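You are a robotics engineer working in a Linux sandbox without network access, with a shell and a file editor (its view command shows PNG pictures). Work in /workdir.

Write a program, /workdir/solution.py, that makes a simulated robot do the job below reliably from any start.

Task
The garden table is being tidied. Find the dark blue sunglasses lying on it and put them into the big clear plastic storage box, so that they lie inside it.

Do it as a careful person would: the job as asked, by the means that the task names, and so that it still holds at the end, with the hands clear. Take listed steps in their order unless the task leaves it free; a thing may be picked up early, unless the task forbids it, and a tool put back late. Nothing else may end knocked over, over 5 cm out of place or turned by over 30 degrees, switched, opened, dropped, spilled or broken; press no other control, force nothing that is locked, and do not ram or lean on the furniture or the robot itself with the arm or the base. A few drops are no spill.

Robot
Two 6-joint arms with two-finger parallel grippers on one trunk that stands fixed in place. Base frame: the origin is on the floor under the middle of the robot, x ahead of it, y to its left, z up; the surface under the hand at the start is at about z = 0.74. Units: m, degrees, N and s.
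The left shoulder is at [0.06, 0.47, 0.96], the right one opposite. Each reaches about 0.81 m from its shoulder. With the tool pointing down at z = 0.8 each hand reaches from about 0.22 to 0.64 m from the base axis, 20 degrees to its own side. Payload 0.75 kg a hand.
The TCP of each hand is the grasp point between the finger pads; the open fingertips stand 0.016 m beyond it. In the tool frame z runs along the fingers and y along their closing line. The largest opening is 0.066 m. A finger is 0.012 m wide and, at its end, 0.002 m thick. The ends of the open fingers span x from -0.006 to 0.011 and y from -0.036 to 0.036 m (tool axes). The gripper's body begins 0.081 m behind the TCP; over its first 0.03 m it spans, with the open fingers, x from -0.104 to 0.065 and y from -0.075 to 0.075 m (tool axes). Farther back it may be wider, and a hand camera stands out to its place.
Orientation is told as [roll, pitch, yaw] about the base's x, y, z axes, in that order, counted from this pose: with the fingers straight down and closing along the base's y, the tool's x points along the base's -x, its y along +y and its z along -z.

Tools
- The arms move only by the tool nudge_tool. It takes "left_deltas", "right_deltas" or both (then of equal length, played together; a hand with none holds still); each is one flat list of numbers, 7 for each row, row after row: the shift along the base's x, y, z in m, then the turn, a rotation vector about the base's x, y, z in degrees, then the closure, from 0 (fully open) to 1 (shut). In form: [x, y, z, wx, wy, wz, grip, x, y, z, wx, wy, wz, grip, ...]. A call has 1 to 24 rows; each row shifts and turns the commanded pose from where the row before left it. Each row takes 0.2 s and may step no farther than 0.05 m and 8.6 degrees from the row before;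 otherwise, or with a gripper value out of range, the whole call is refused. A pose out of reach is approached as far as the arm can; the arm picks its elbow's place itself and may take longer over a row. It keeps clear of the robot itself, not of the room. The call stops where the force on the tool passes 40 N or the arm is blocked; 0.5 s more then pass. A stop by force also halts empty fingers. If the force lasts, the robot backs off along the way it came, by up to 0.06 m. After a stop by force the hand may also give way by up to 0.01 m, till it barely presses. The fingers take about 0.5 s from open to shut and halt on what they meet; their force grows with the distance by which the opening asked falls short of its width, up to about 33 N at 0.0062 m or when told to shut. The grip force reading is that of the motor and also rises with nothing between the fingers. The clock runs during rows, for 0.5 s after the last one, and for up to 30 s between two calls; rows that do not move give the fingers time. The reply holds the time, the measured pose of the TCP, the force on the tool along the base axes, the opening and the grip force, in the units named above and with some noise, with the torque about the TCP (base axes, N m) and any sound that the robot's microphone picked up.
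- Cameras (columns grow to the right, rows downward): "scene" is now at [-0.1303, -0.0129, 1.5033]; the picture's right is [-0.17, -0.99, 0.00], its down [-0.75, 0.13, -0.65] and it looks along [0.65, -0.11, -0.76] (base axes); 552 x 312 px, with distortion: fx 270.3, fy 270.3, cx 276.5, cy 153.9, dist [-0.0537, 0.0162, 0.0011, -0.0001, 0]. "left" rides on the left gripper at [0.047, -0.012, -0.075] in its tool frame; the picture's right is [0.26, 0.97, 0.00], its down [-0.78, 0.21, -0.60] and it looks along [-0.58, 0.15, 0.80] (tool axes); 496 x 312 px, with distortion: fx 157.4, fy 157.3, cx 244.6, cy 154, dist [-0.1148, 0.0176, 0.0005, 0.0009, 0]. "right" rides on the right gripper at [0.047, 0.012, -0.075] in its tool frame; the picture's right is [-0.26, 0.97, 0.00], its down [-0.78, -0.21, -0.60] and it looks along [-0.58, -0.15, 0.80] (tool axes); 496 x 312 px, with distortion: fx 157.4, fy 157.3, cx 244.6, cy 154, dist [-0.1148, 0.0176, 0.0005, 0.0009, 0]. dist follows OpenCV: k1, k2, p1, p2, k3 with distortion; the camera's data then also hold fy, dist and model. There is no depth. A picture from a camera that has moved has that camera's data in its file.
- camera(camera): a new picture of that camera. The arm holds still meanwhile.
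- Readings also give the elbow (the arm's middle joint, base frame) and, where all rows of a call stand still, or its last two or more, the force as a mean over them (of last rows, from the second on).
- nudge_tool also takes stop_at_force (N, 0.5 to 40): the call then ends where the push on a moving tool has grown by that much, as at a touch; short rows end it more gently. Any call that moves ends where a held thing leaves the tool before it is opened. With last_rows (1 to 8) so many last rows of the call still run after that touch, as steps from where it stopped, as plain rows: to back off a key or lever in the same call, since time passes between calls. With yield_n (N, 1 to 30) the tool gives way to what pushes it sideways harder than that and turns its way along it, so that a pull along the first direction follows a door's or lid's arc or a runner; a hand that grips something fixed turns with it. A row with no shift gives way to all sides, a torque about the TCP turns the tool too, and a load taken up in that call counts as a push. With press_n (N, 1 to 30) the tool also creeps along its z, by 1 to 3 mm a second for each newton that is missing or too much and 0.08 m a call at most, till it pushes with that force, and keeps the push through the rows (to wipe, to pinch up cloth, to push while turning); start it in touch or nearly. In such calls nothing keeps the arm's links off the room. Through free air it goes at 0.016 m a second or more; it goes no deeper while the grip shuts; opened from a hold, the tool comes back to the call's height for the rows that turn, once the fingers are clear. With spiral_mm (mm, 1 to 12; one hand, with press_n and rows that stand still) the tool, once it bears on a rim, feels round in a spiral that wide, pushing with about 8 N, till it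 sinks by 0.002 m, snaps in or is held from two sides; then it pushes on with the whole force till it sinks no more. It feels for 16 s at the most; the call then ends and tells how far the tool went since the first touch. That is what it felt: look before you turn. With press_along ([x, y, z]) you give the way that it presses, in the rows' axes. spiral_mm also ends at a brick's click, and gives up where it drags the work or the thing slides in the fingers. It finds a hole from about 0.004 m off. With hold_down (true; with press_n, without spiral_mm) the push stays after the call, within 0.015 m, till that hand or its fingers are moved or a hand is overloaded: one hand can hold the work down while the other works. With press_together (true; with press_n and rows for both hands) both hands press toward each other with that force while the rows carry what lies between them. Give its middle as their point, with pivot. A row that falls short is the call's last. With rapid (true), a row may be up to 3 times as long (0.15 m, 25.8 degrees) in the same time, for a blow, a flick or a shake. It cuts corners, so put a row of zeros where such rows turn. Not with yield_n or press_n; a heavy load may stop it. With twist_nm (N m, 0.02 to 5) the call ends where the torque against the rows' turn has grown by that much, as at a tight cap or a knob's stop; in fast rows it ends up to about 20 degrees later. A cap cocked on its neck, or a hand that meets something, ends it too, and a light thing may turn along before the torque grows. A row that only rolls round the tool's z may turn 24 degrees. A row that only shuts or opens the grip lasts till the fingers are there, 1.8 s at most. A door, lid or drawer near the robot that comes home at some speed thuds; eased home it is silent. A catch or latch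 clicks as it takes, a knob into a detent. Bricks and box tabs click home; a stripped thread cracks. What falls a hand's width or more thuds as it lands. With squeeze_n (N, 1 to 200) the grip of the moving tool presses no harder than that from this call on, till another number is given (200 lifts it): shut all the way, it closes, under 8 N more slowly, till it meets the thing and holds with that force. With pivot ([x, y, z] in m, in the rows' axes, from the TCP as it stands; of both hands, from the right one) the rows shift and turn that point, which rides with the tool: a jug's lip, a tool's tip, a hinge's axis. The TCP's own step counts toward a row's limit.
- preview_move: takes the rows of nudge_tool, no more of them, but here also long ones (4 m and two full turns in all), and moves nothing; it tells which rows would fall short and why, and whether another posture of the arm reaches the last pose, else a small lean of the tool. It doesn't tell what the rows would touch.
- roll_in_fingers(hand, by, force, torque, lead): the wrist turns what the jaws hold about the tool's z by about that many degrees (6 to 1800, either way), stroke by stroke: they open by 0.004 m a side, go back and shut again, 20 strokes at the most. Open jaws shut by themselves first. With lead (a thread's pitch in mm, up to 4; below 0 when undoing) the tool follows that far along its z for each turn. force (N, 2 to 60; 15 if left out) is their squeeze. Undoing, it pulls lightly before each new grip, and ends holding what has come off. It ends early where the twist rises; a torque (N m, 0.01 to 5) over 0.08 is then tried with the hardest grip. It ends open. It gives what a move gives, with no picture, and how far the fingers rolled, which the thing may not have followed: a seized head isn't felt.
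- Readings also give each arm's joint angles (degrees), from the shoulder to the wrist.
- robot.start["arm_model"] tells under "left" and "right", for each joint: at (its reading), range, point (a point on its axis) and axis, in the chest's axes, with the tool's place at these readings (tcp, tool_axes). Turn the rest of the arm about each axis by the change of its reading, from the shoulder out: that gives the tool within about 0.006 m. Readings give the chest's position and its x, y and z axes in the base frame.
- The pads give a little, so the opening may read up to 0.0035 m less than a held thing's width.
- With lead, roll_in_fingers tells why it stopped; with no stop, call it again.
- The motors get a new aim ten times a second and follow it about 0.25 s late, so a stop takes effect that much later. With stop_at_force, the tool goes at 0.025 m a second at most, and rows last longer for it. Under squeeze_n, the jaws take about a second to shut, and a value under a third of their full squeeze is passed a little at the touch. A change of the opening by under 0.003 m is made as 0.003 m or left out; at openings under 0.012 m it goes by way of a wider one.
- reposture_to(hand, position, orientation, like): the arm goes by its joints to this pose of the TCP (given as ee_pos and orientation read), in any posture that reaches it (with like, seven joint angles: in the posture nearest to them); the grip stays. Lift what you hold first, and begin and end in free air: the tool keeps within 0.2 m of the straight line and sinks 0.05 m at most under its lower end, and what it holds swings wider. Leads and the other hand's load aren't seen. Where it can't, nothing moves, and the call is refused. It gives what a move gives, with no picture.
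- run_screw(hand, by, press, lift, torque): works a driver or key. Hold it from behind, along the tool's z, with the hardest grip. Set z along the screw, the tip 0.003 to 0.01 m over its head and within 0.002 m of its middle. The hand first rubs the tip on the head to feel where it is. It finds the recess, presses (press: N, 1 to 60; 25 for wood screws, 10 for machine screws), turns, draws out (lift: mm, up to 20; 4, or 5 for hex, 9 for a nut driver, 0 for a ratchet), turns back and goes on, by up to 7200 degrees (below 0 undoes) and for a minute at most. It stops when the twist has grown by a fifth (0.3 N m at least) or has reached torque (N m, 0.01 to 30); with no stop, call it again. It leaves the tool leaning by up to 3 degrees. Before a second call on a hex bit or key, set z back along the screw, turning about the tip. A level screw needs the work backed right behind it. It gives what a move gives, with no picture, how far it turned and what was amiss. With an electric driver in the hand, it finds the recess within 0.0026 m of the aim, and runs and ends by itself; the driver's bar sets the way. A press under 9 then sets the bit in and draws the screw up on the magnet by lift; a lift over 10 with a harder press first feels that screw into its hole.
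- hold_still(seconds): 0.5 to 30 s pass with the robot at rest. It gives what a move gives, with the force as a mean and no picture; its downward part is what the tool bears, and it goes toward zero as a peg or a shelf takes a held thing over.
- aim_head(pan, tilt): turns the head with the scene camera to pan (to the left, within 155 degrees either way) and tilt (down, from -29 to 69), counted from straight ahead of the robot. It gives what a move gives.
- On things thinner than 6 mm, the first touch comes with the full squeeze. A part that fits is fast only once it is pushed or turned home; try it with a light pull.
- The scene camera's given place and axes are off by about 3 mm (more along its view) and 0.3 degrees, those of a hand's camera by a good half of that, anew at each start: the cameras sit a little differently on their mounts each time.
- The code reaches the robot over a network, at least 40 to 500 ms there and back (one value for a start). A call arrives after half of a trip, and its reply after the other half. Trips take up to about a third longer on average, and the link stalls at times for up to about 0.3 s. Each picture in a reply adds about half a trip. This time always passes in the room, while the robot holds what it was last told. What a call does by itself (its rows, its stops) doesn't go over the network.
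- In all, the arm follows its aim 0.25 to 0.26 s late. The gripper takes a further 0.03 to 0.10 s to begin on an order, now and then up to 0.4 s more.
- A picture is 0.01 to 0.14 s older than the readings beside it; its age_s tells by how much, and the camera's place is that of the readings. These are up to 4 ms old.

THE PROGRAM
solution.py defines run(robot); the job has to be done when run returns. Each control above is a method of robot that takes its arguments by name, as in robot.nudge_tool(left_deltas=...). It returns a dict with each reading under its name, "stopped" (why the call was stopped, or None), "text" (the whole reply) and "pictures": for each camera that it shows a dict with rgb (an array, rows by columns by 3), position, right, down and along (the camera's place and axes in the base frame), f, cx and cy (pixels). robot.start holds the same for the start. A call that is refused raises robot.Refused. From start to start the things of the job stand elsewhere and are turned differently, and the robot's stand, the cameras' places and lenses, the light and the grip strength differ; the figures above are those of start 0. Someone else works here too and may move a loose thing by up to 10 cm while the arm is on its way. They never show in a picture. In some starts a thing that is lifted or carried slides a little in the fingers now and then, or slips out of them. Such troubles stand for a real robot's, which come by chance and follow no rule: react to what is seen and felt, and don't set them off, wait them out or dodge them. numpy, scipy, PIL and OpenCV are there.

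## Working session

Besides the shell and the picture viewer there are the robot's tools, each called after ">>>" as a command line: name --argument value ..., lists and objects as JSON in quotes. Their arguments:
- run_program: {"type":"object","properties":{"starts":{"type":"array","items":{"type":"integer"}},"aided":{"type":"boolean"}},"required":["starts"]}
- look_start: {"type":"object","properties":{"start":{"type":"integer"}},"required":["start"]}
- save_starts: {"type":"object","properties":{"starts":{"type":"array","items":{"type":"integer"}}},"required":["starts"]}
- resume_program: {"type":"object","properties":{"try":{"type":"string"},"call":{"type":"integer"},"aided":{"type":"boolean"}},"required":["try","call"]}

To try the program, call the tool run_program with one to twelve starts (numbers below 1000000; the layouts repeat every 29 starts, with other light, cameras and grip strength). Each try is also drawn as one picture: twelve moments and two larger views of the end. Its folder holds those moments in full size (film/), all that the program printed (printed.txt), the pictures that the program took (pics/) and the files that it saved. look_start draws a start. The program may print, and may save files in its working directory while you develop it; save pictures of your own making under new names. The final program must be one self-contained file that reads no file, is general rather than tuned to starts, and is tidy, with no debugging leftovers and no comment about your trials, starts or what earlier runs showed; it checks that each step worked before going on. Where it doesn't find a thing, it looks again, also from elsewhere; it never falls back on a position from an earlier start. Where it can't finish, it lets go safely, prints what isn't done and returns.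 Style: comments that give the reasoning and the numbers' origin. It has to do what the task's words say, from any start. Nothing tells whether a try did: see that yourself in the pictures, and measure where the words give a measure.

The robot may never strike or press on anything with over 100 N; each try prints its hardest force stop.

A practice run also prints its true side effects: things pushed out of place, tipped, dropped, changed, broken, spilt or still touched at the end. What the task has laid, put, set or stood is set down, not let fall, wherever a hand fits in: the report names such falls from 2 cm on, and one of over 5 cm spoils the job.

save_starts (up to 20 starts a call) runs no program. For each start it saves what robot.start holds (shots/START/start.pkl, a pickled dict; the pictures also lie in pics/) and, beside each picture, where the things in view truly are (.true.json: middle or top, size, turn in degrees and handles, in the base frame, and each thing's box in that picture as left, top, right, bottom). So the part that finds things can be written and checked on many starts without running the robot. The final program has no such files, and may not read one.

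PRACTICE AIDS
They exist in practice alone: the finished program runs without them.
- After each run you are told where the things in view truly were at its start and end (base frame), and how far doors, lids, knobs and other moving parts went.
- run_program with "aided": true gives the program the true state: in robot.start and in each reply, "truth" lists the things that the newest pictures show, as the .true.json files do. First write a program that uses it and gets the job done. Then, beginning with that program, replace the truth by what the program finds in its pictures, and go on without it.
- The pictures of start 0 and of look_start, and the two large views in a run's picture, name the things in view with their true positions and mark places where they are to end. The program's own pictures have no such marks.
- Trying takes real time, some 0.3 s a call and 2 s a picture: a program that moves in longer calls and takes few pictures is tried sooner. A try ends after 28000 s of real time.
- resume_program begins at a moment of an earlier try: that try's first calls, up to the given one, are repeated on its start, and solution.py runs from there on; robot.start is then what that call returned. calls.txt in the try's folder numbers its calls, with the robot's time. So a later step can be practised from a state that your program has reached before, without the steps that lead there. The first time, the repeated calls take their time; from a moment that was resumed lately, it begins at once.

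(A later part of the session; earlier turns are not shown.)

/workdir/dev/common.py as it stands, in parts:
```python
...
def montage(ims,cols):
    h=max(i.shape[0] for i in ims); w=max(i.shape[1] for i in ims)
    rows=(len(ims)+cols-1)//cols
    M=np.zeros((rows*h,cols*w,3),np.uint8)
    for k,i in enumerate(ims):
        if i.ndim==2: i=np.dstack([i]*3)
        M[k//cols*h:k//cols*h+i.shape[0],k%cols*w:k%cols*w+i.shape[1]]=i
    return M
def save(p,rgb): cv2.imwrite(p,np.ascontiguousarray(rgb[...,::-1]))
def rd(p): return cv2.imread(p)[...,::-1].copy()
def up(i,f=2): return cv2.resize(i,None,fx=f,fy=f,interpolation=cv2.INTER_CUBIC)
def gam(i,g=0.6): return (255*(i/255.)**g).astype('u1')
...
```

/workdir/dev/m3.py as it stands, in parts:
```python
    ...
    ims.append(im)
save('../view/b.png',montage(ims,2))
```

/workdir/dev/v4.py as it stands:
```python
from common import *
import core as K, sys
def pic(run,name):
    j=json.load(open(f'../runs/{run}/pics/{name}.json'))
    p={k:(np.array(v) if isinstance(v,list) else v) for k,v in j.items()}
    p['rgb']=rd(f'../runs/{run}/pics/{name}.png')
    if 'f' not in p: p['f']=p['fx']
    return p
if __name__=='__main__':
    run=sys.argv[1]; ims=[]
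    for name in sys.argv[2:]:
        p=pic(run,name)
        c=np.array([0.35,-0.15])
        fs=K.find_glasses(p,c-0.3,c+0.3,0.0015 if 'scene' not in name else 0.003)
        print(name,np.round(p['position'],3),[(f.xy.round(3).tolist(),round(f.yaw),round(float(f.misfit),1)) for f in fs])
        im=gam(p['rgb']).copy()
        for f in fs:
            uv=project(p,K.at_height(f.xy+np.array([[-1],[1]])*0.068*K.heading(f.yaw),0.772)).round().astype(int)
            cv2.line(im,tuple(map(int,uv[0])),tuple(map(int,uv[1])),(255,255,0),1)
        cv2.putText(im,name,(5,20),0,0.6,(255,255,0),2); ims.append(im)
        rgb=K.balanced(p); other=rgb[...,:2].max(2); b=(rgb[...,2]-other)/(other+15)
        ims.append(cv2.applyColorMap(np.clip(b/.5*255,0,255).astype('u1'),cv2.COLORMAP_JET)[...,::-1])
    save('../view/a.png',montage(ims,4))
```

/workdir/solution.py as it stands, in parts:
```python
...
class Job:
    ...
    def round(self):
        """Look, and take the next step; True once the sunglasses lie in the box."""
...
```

View /workdir/view/a.png

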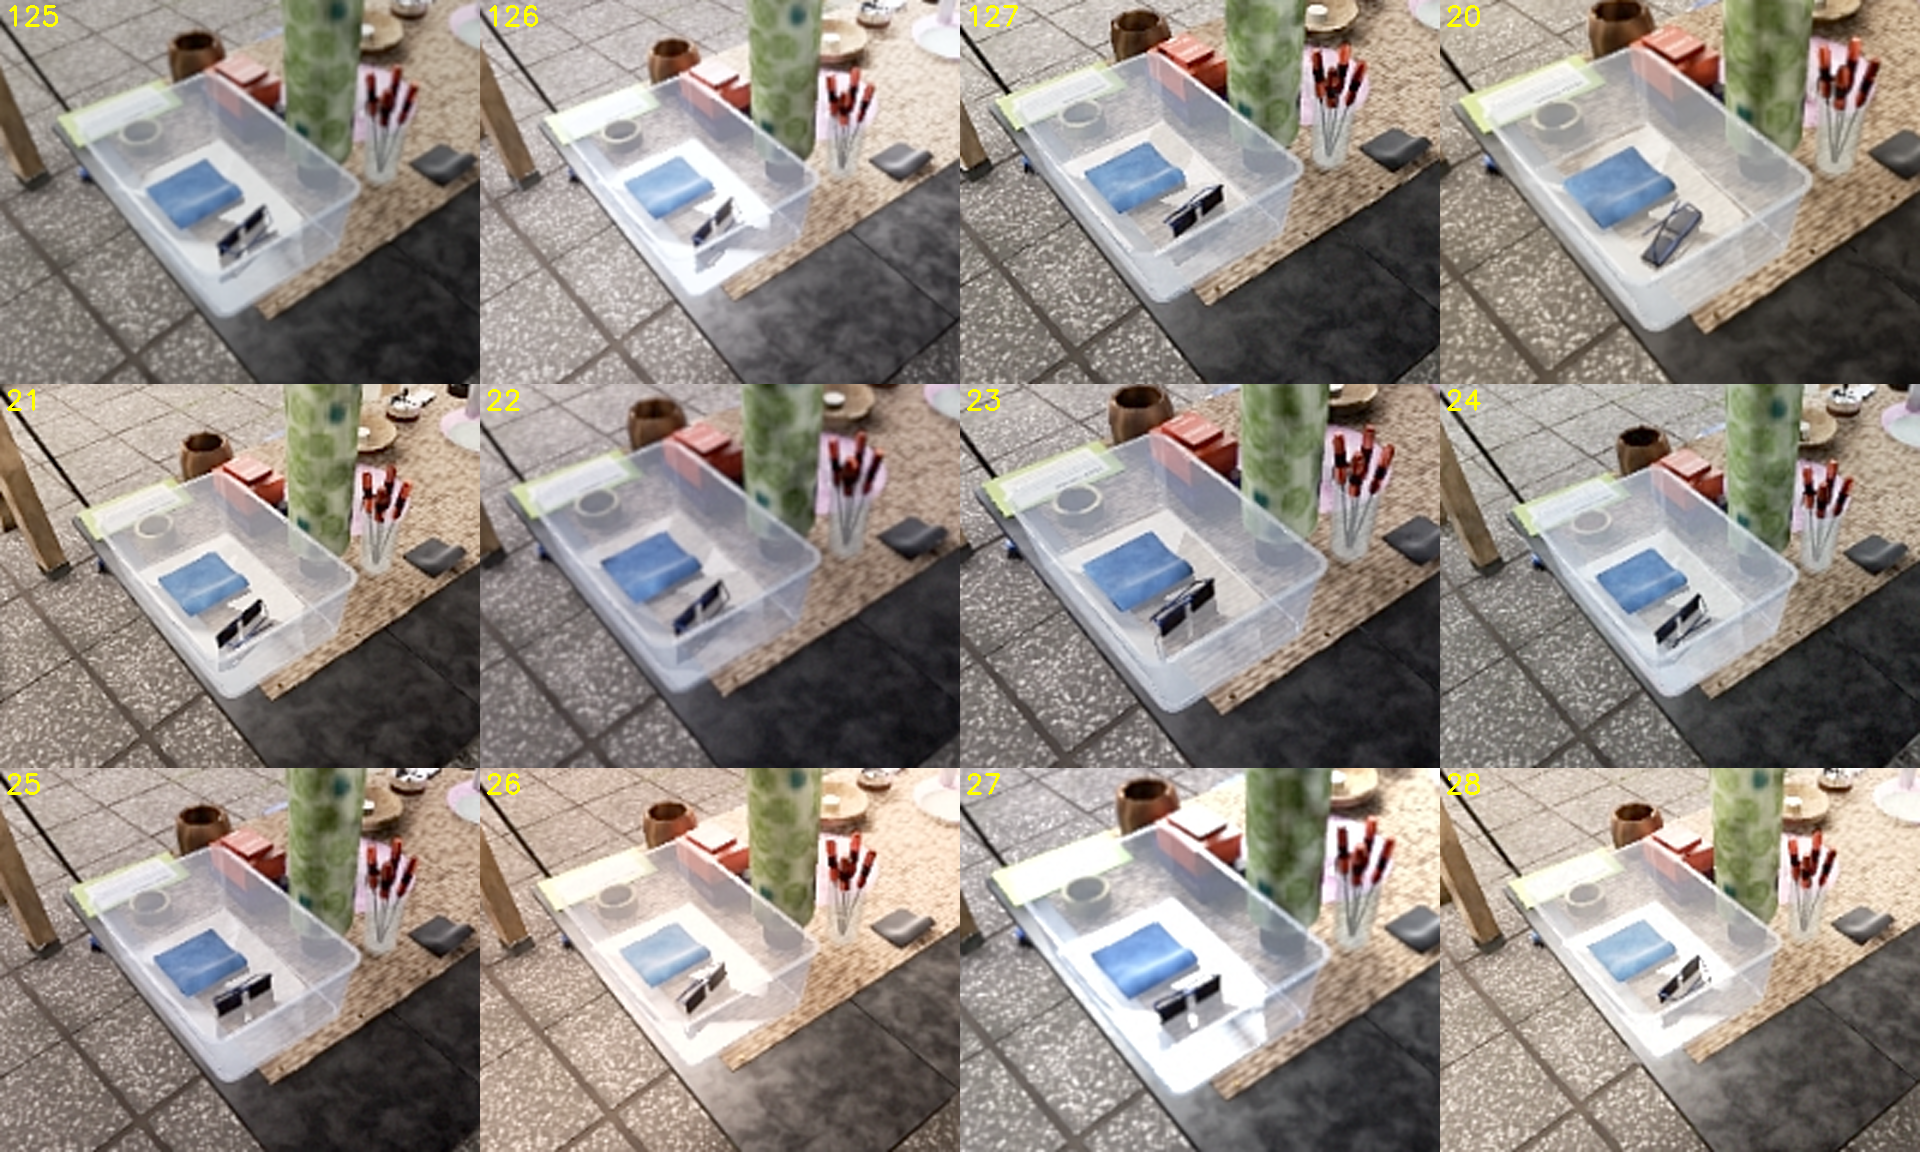

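View /workdir/runs/027_start20/film.png

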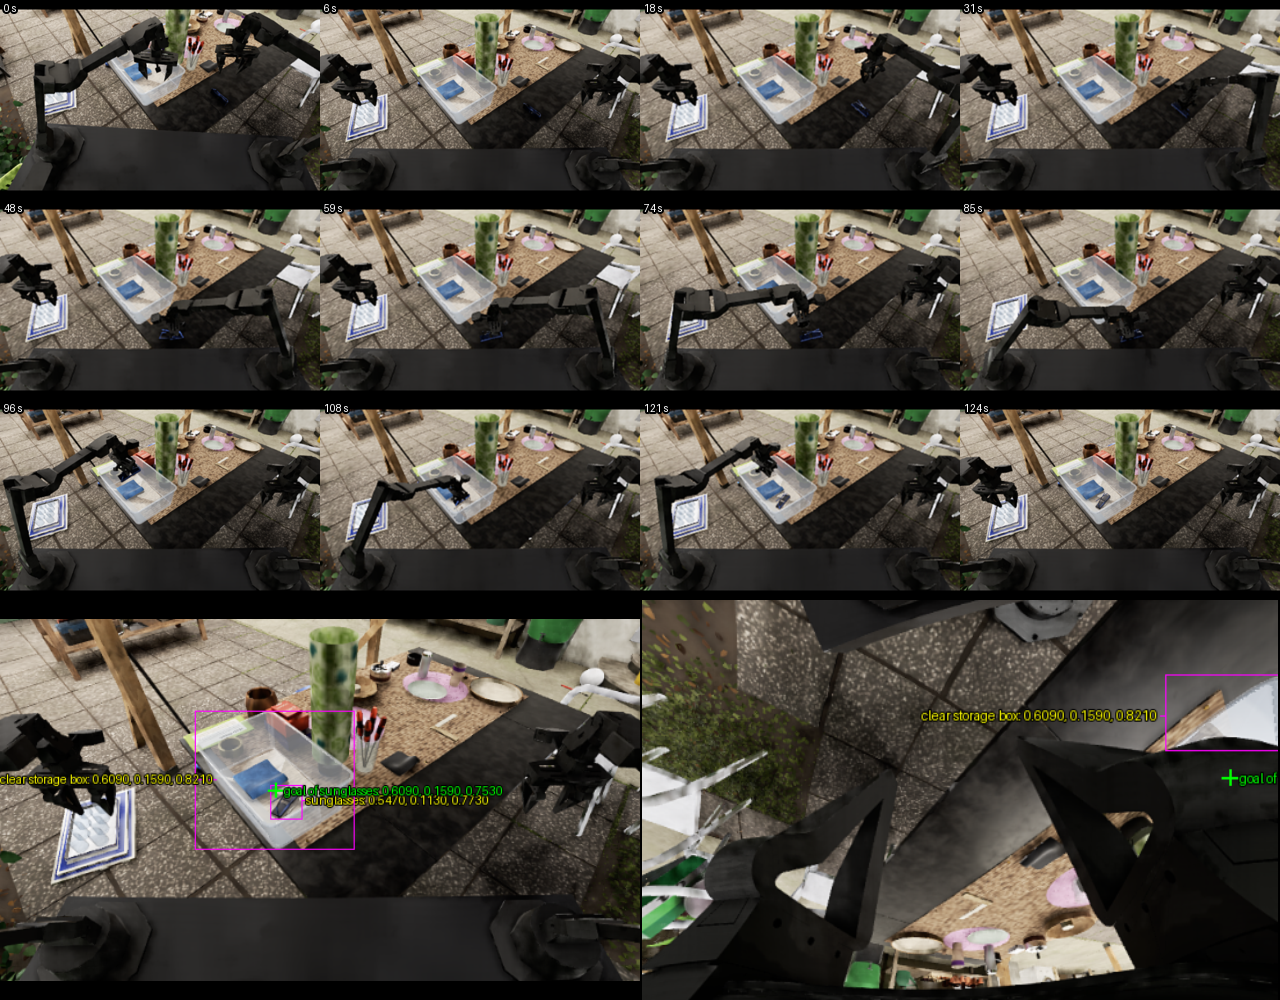

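>>> run_program --starts '[49,53,54,57,2041,3107,45012,77123,150004,314159,600613,987654]' --aided false

```text
start 49: the program ran to its end; ended at 110 s after 64 calls; force stops 0; side effects: none; picture: runs/028_start49/film.png
truly, at the start (base frame, m): sunglasses middle [0.466, -0.336, 0.76], turned -143.0 degrees; clear storage box middle [0.609, 0.159, 0.821], turned 129.0 degrees; screwdriver middle [0.704, -0.158, 0.867], turned 135.0 degrees; screwdriver middle [0.714, -0.187, 0.867], turned 138.0 degrees; rechargeable table lamp middle [0.721, -0.038, 0.983], turned 135.0 degrees
truly, at the end (base frame, m): sunglasses middle [0.565, 0.137, 0.77], turned -54.0 degrees; clear storage box middle [0.609, 0.159, 0.821], turned 129.0 degrees
The sunglasses lie in the box.

start 53: the program ran to its end; ended at 118 s after 71 calls; force stops 0; side effects: none; picture: runs/028_start53/film.png
truly, at the start (base frame, m): sunglasses middle [0.583, -0.339, 0.76], turned -53.0 degrees; clear storage box middle [0.609, 0.159, 0.821], turned 129.0 degrees; screwdriver middle [0.704, -0.158, 0.867], turned 135.0 degrees; screwdriver middle [0.714, -0.187, 0.867], turned 138.0 degrees; rechargeable table lamp middle [0.721, -0.038, 0.983], turned 135.0 degrees
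truly, at the end (base frame, m): sunglasses middle [0.524, 0.095, 0.77], turned 145.0 degrees; clear storage box middle [0.609, 0.159, 0.821], turned 129.0 degrees
The sunglasses lie in the box.

start 54: the program ran to its end; ended at 170 s after 89 calls; force stops 0; side effects: none; picture: runs/028_start54/film.png
truly, at the start (base frame, m): sunglasses middle [0.319, -0.151, 0.76], turned -104.0 degrees; clear storage box middle [0.609, 0.159, 0.821], turned 129.0 degrees
truly, at the end (base frame, m): sunglasses middle [0.532, 0.15, 0.77], turned -37.0 degrees; clear storage box middle [0.608, 0.159, 0.821], turned 129.0 degrees
Setback: the sunglasses are not under the hand
The sunglasses lie in the box.

start 57: the program ran to its end; ended at 105 s after 64 calls; force stops 0; side effects: none; picture: runs/028_start57/film.png
truly, at the start (base frame, m): sunglasses middle [0.31, -0.126, 0.76], turned 166.0 degrees; clear storage box middle [0.644, 0.194, 0.821], turned 129.0 degrees
truly, at the end (base frame, m): sunglasses middle [0.575, 0.111, 0.77], turned 148.0 degrees; clear storage box middle [0.644, 0.194, 0.821], turned 129.0 degrees
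The sunglasses lie in the box.

start 2041: the program ran to its end; ended at 129 s after 77 calls; force stops 0; side effects: none; picture: runs/028_start2041/film.png
truly, at the start (base frame, m): sunglasses middle [0.407, -0.096, 0.76], turned -30.0 degrees; clear storage box middle [0.644, 0.194, 0.821], turned 129.0 degrees
truly, at the end (base frame, m): sunglasses middle [0.574, 0.121, 0.77], turned 142.0 degrees; clear storage box middle [0.644, 0.194, 0.821], turned 129.0 degrees
The sunglasses lie in the box.

start 3107: the program ran to its end; ended at 113 s after 63 calls; force stops 0; side effects: none; picture: runs/028_start3107/film.png
truly, at the start (base frame, m): sunglasses middle [0.433, -0.35, 0.76], turned -103.0 degrees; clear storage box middle [0.609, 0.159, 0.821], turned 129.0 degrees; screwdriver middle [0.704, -0.158, 0.867], turned 135.0 degrees; screwdriver middle [0.714, -0.187, 0.867], turned 138.0 degrees
truly, at the end (base frame, m): sunglasses middle [0.569, 0.106, 0.77], turned -52.0 degrees; clear storage box middle [0.609, 0.159, 0.821], turned 129.0 degrees
The sunglasses lie in the box.

start 45012: the program ran to its end; ended at 112 s after 63 calls; force stops 0; side effects: none; picture: runs/028_start45012/film.png
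truly, at the start (base frame, m): sunglasses middle [0.433, -0.35, 0.76], turned -103.0 degrees; clear storage box middle [0.609, 0.159, 0.821], turned 129.0 degrees; screwdriver middle [0.704, -0.158, 0.867], turned 135.0 degrees; screwdriver middle [0.714, -0.187, 0.867], turned 138.0 degrees; rechargeable table lamp middle [0.721, -0.038, 0.983], turned 135.0 degrees
truly, at the end (base frame, m): sunglasses middle [0.563, 0.13, 0.77], turned -37.0 degrees; clear storage box middle [0.609, 0.159, 0.821], turned 129.0 degrees
The sunglasses lie in the box.

start 77123: the program ran to its end; ended at 107 s after 63 calls; force stops 0; side effects: none; picture: runs/028_start77123/film.png
truly, at the start (base frame, m): sunglasses middle [0.519, -0.348, 0.76], turned 45.0 degrees; clear storage box middle [0.609, 0.159, 0.821], turned 129.0 degrees; screwdriver middle [0.704, -0.158, 0.867], turned 135.0 degrees; screwdriver middle [0.714, -0.187, 0.867], turned 138.0 degrees; rechargeable table lamp middle [0.721, -0.038, 0.983], turned 135.0 degrees
truly, at the end (base frame, m): sunglasses middle [0.531, 0.099, 0.77], turned 145.0 degrees; clear storage box middle [0.609, 0.159, 0.821], turned 129.0 degrees
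The sunglasses lie in the box.

start 150004: the program ran to its end; ended at 121 s after 70 calls; force stops 0; side effects: none; picture: runs/028_start150004/film.png
truly, at the start (base frame, m): sunglasses middle [0.45, -0.205, 0.76], turned -56.0 degrees; clear storage box middle [0.644, 0.194, 0.821], turned 129.0 degrees; screwdriver middle [0.739, -0.123, 0.867], turned 135.0 degrees
truly, at the end (base frame, m): sunglasses middle [0.596, 0.176, 0.77], turned -35.0 degrees; clear storage box middle [0.644, 0.194, 0.821], turned 129.0 degrees
The sunglasses lie in the box.

start 314159: the program ran to its end; ended at 114 s after 64 calls; force stops 0; side effects: none; picture: runs/028_start314159/film.png
truly, at the start (base frame, m): sunglasses middle [0.463, -0.214, 0.76], turned 90.0 degrees; clear storage box middle [0.609, 0.159, 0.821], turned 129.0 degrees; screwdriver middle [0.704, -0.158, 0.867], turned 135.0 degrees; screwdriver middle [0.714, -0.187, 0.867], turned 138.0 degrees; rechargeable table lamp middle [0.721, -0.038, 0.983], turned 135.0 degrees
truly, at the end (base frame, m): sunglasses middle [0.563, 0.121, 0.77], turned -49.0 degrees; clear storage box middle [0.609, 0.159, 0.821], turned 129.0 degrees
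truly, parts that move: table lamp switch turns from 0 (shut) to 52 (open) degrees: -0 at the start, -0 to -0 on the way, -0 at the end
The sunglasses lie in the box.

start 600613: the program ran to its end; ended at 131 s after 70 calls; force stops 0; side effects: none; picture: runs/028_start600613/film.png
truly, at the start (base frame, m): sunglasses middle [0.498, -0.319, 0.76], turned -39.0 degrees; clear storage box middle [0.609, 0.159, 0.821], turned 129.0 degrees
truly, at the end (base frame, m): sunglasses middle [0.556, 0.117, 0.77], turned -54.0 degrees; clear storage box middle [0.609, 0.159, 0.821], turned 129.0 degrees
The sunglasses lie in the box.

start 987654: the program ran to its end; ended at 133 s after 64 calls; force stops 0; side effects: none; picture: runs/028_start987654/film.png
truly, at the start (base frame, m): sunglasses middle [0.425, -0.126, 0.76], turned 151.0 degrees; clear storage box middle [0.68, 0.23, 0.821], turned 129.0 degrees
truly, at the end (base frame, m): sunglasses middle [0.618, 0.209, 0.77], turned -32.0 degrees; clear storage box middle [0.679, 0.23, 0.821], turned 129.0 degrees
The sunglasses lie in the box.
```

```bash
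cd /workdir/dev && python - <<'EOF'
from common import *
import glob
E={49:(.565,.137,-54,.609,.159),53:(.524,.095,145,.609,.159),54:(.532,.15,-37,.608,.159),57:(.575,.111,148,.644,.194),2041:(.574,.121,142,.644,.194),3107:(.569,.106,-52,.609,.159),45012:(.563,.13,-37,.609,.159),77123:(.531,.099,145,.609,.159),150004:(.596,.176,-35,.644,.194),314159:(.563,.121,-49,.609,.159),600613:(.556,.117,-54,.609,.159),987654:(.618,.209,-32,.679,.23)}
h=lambda a:np.array([np.cos(np.radians(a)),np.sin(np.radians(a))]); A=np.array([h(39),h(129)])
ims=[]
for s,(x,y,yaw,bx,by) in E.items():
    c=np.array([[x,y]+a*.068*h(yaw)+b*.0235*h(yaw+90) for a in(-1,1) for b in(-1,1)])
    print(s,round(1000*(np.array([.205,.125])-abs((c-[bx,by])@A.T)).min()),end=' mm; ')
    f=sorted(glob.glob(f'../runs/028_start{s}/pics/*_scene.png'))[-1]
    im=up(gam(rd(f),0.75)[60:220,150:350],2.4).copy(); cv2.putText(im,str(s),(5,25),0,0.9,(255,255,0),2); ims.append(im)
save('../view/b.png',montage(ims,4))
EOF
echo; ls ../runs/028_start54/pics/*.png | xargs -n1 basename | tr '\n' ' '; cmp ../solution.py ../runs/028_start54/solution.py && echo same; cd /workdir/dev; python v4.py 028_start54 $(ls ../runs/028_start54/pics/*.png | xargs -n1 basename | sed 's/.png//' | grep -v ^000 | head -10)
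```

```text
49 45 mm; 53 49 mm; 54 13 mm; 57 32 mm; 2041 41 mm; 3107 41 mm; 45012 47 mm; 77123 51 mm; 150004 37 mm; 314159 56 mm; 600613 55 mm; 987654 31 mm; 
000_left.png 000_right.png 000_scene.png 005_scene.png 009_left.png 016_right.png 021_right.png 023_right.png 025_right.png 055_scene.png 059_left.png 064_left.png 066_left.png 071_scene.png 075_left.png 080_left.png 082_left.png 084_left.png 094_scene.png 112_scene.png same
005_scene [-0.127  0.     1.506] [([0.305, -0.146], 81, 0.2), ([0.306, -0.146], 79, 0.6), ([0.301, -0.143], 80, 0.9), ([0.305, -0.146], 78, 1.1)]
009_left [ 0.28  -0.025  0.923] [([0.297, -0.184], 77, 3.1), ([0.296, -0.185], 77, 3.5), ([0.295, -0.186], 76, 3.9), ([0.301, -0.189], 75, 4.4)]
016_right [ 0.271 -0.241  0.952] [([0.314, -0.149], 75, 0.2), ([0.314, -0.149], 74, 0.3), ([0.313, -0.151], 76, 0.6)]
021_right [ 0.286 -0.205  0.952] [([0.313, -0.148], 73, 0.3), ([0.314, -0.147], 73, 0.3), ([0.314, -0.148], 73, 0.3), ([0.312, -0.148], 74, 0.5)]
023_right [ 0.284 -0.202  0.9  ] [([0.313, -0.148], 72, 0.4), ([0.313, -0.149], 75, 0.5), ([0.309, -0.164], 75, 3.4), ([0.306, -0.165], 73, 3.8)]
025_right [ 0.286 -0.202  0.873] [([0.312, -0.149], 72, 0.5), ([0.312, -0.149], 75, 0.7), ([0.311, -0.151], 72, 1.0)]
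055_scene [-0.127  0.     1.506] [([0.306, -0.052], 90, 1.9), ([0.308, -0.051], 90, 2.2), ([0.306, -0.05], 90, 3.1), ([0.308, -0.048], 90, 4.1)]
059_left [0.279 0.04  0.935] [([0.3, -0.09], 90, 2.0), ([0.3, -0.092], 90, 2.6), ([0.3, -0.094], 90, 3.2)]
064_left [0.286 0.016 0.933] [([0.304, -0.094], 90, 2.2), ([0.303, -0.095], 89, 2.5), ([0.303, -0.095], 90, 2.8), ([0.304, -0.094], 97, 2.8)]
066_left [0.29  0.002 0.881] []
```

View /workdir/view/b.png

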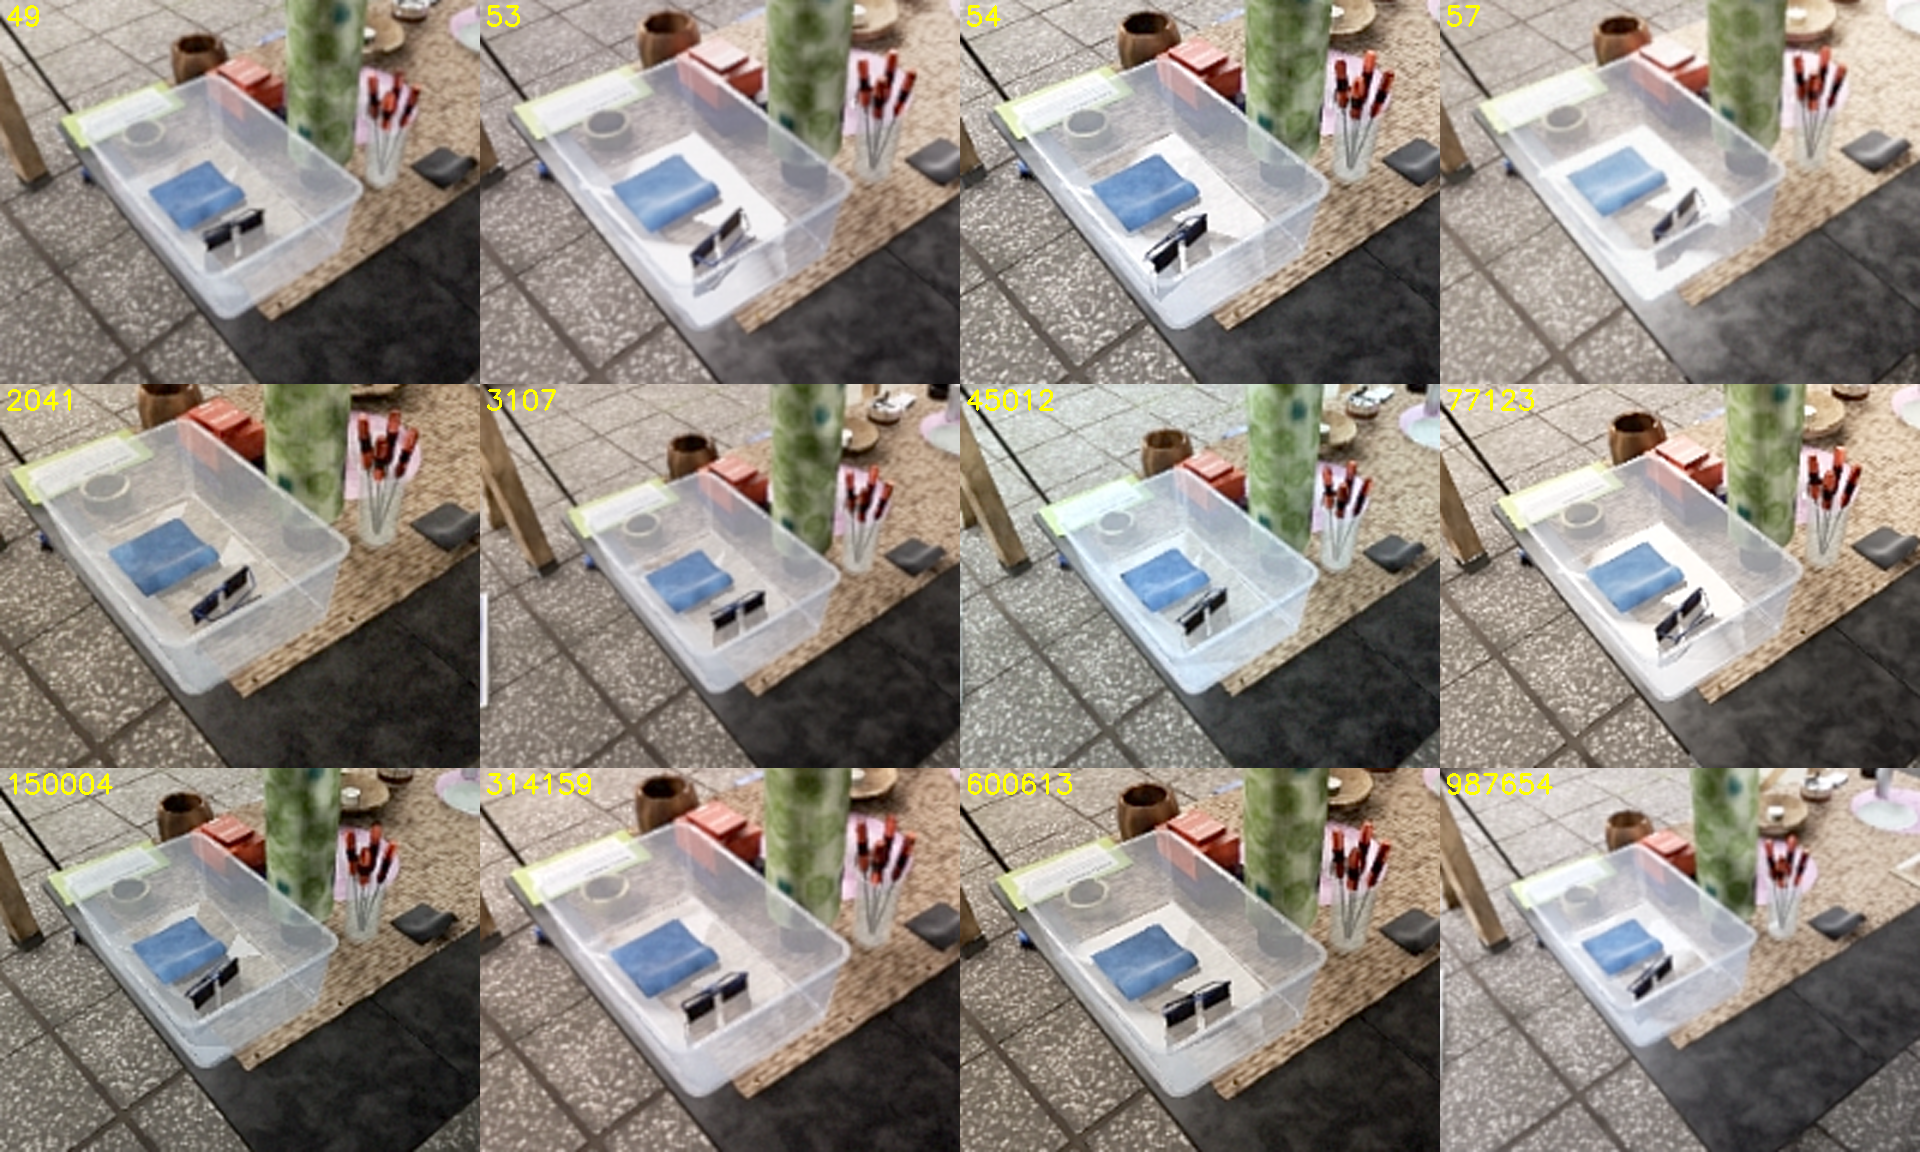

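View /workdir/view/a.png

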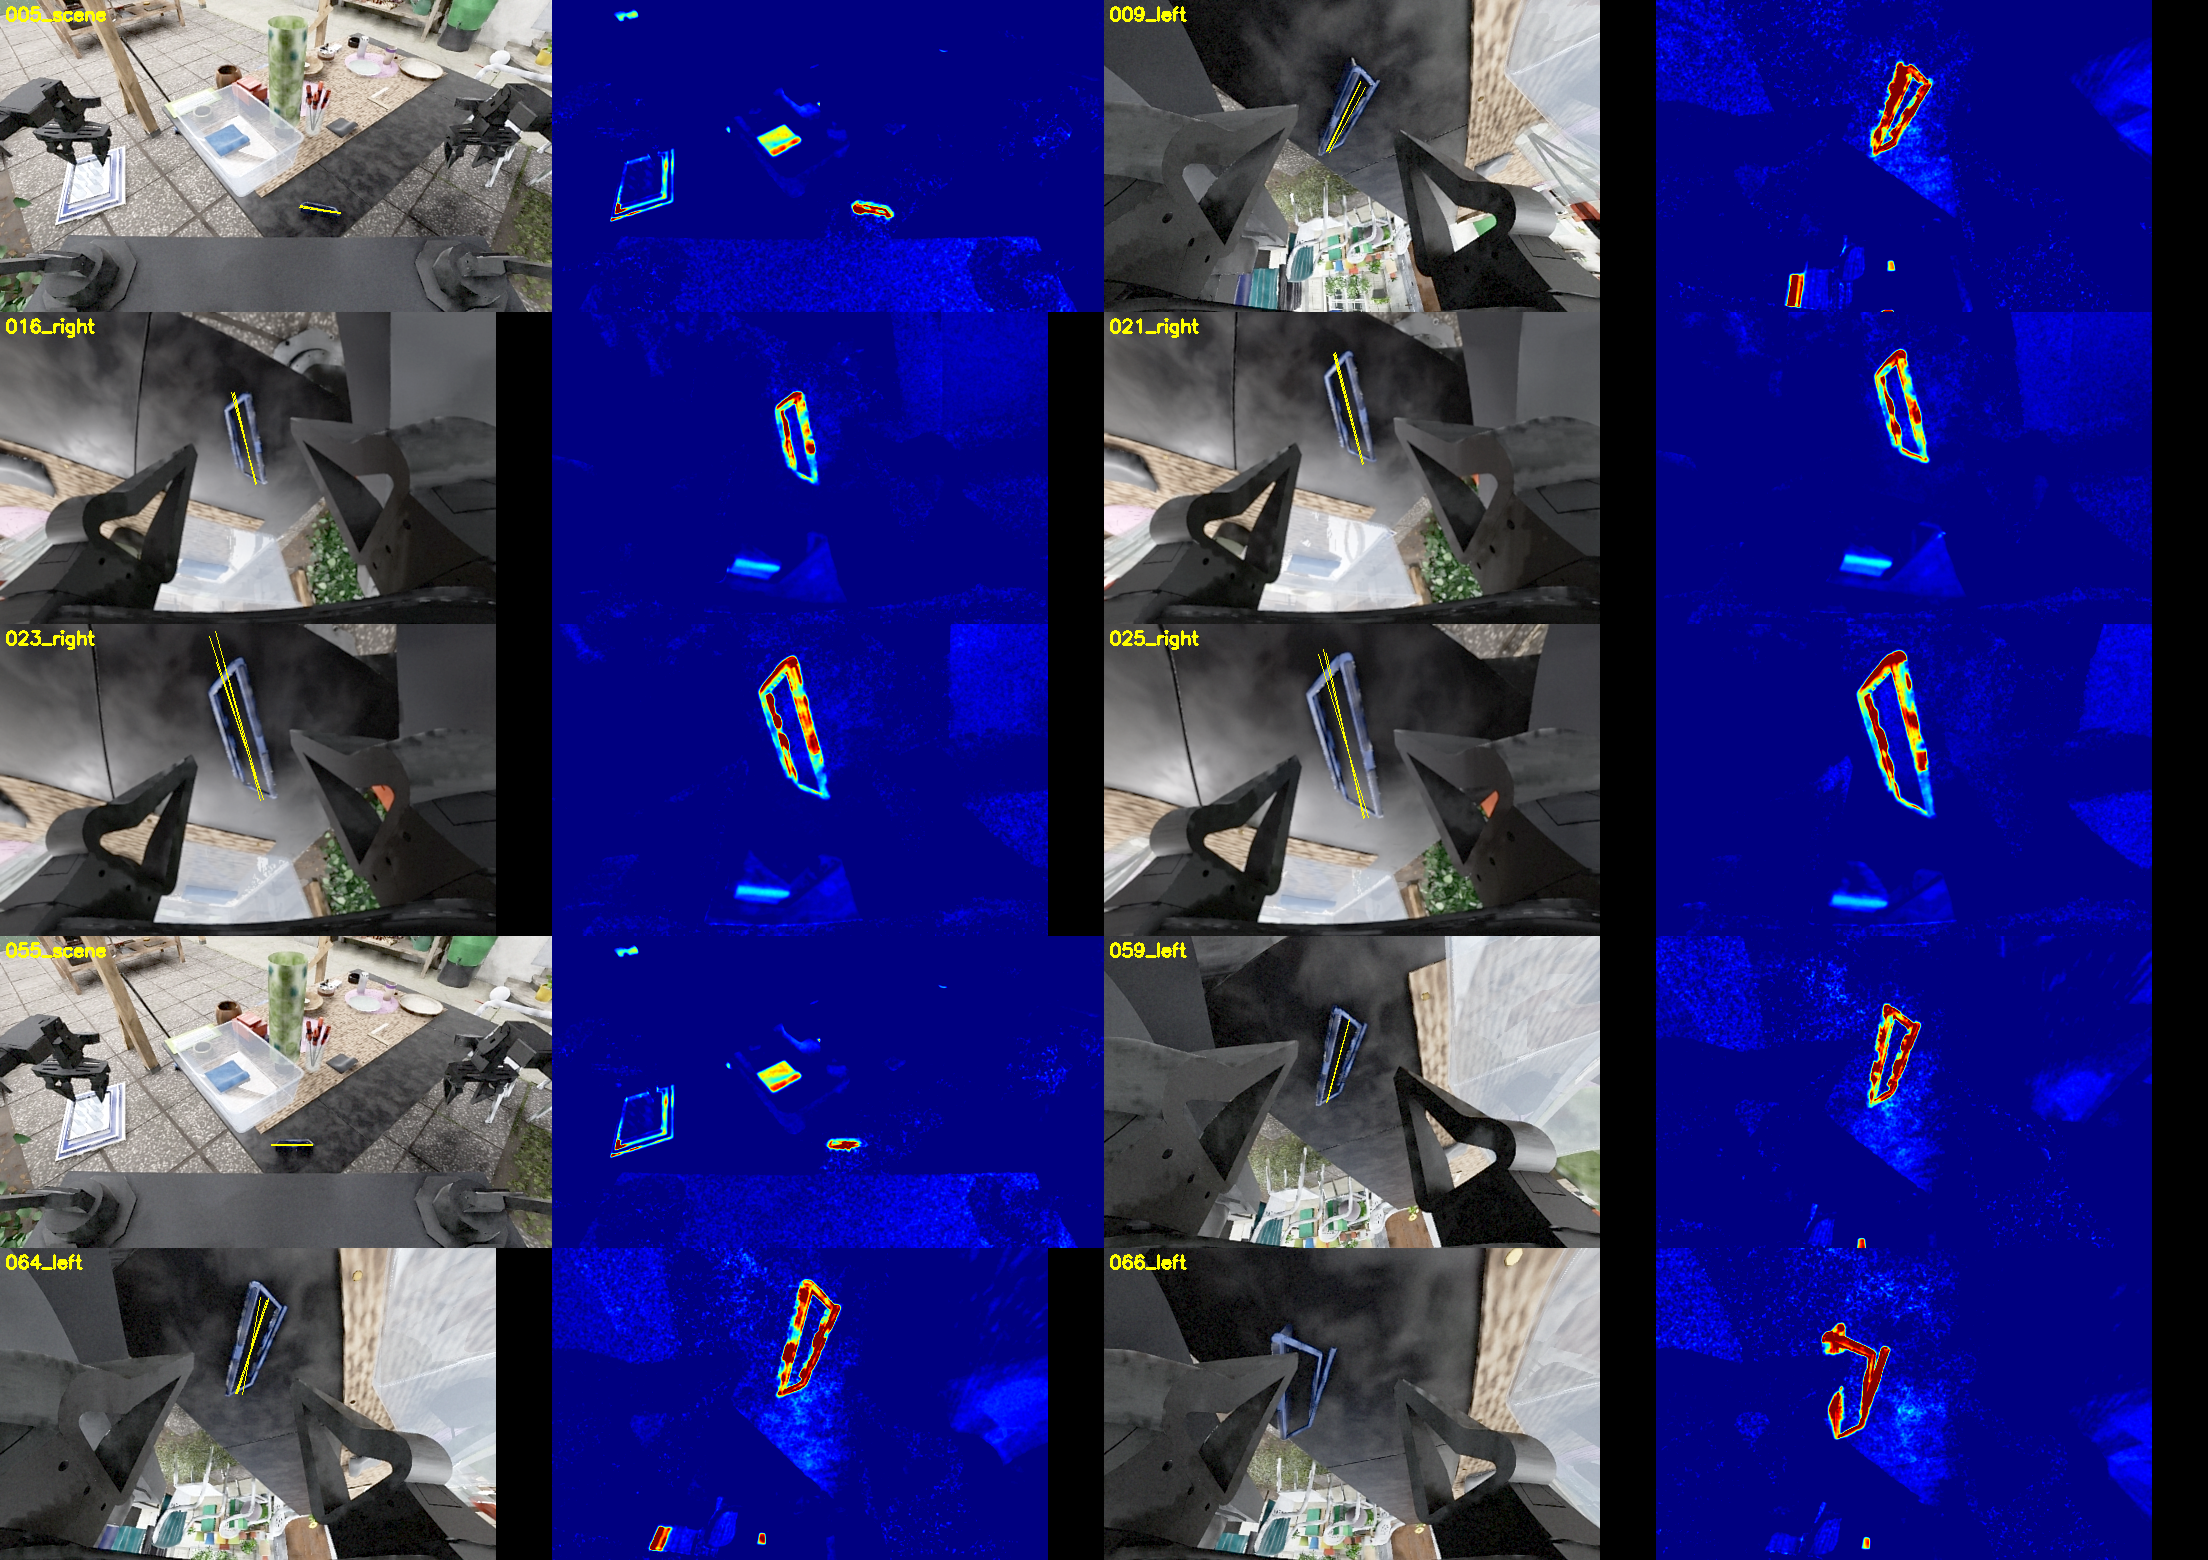

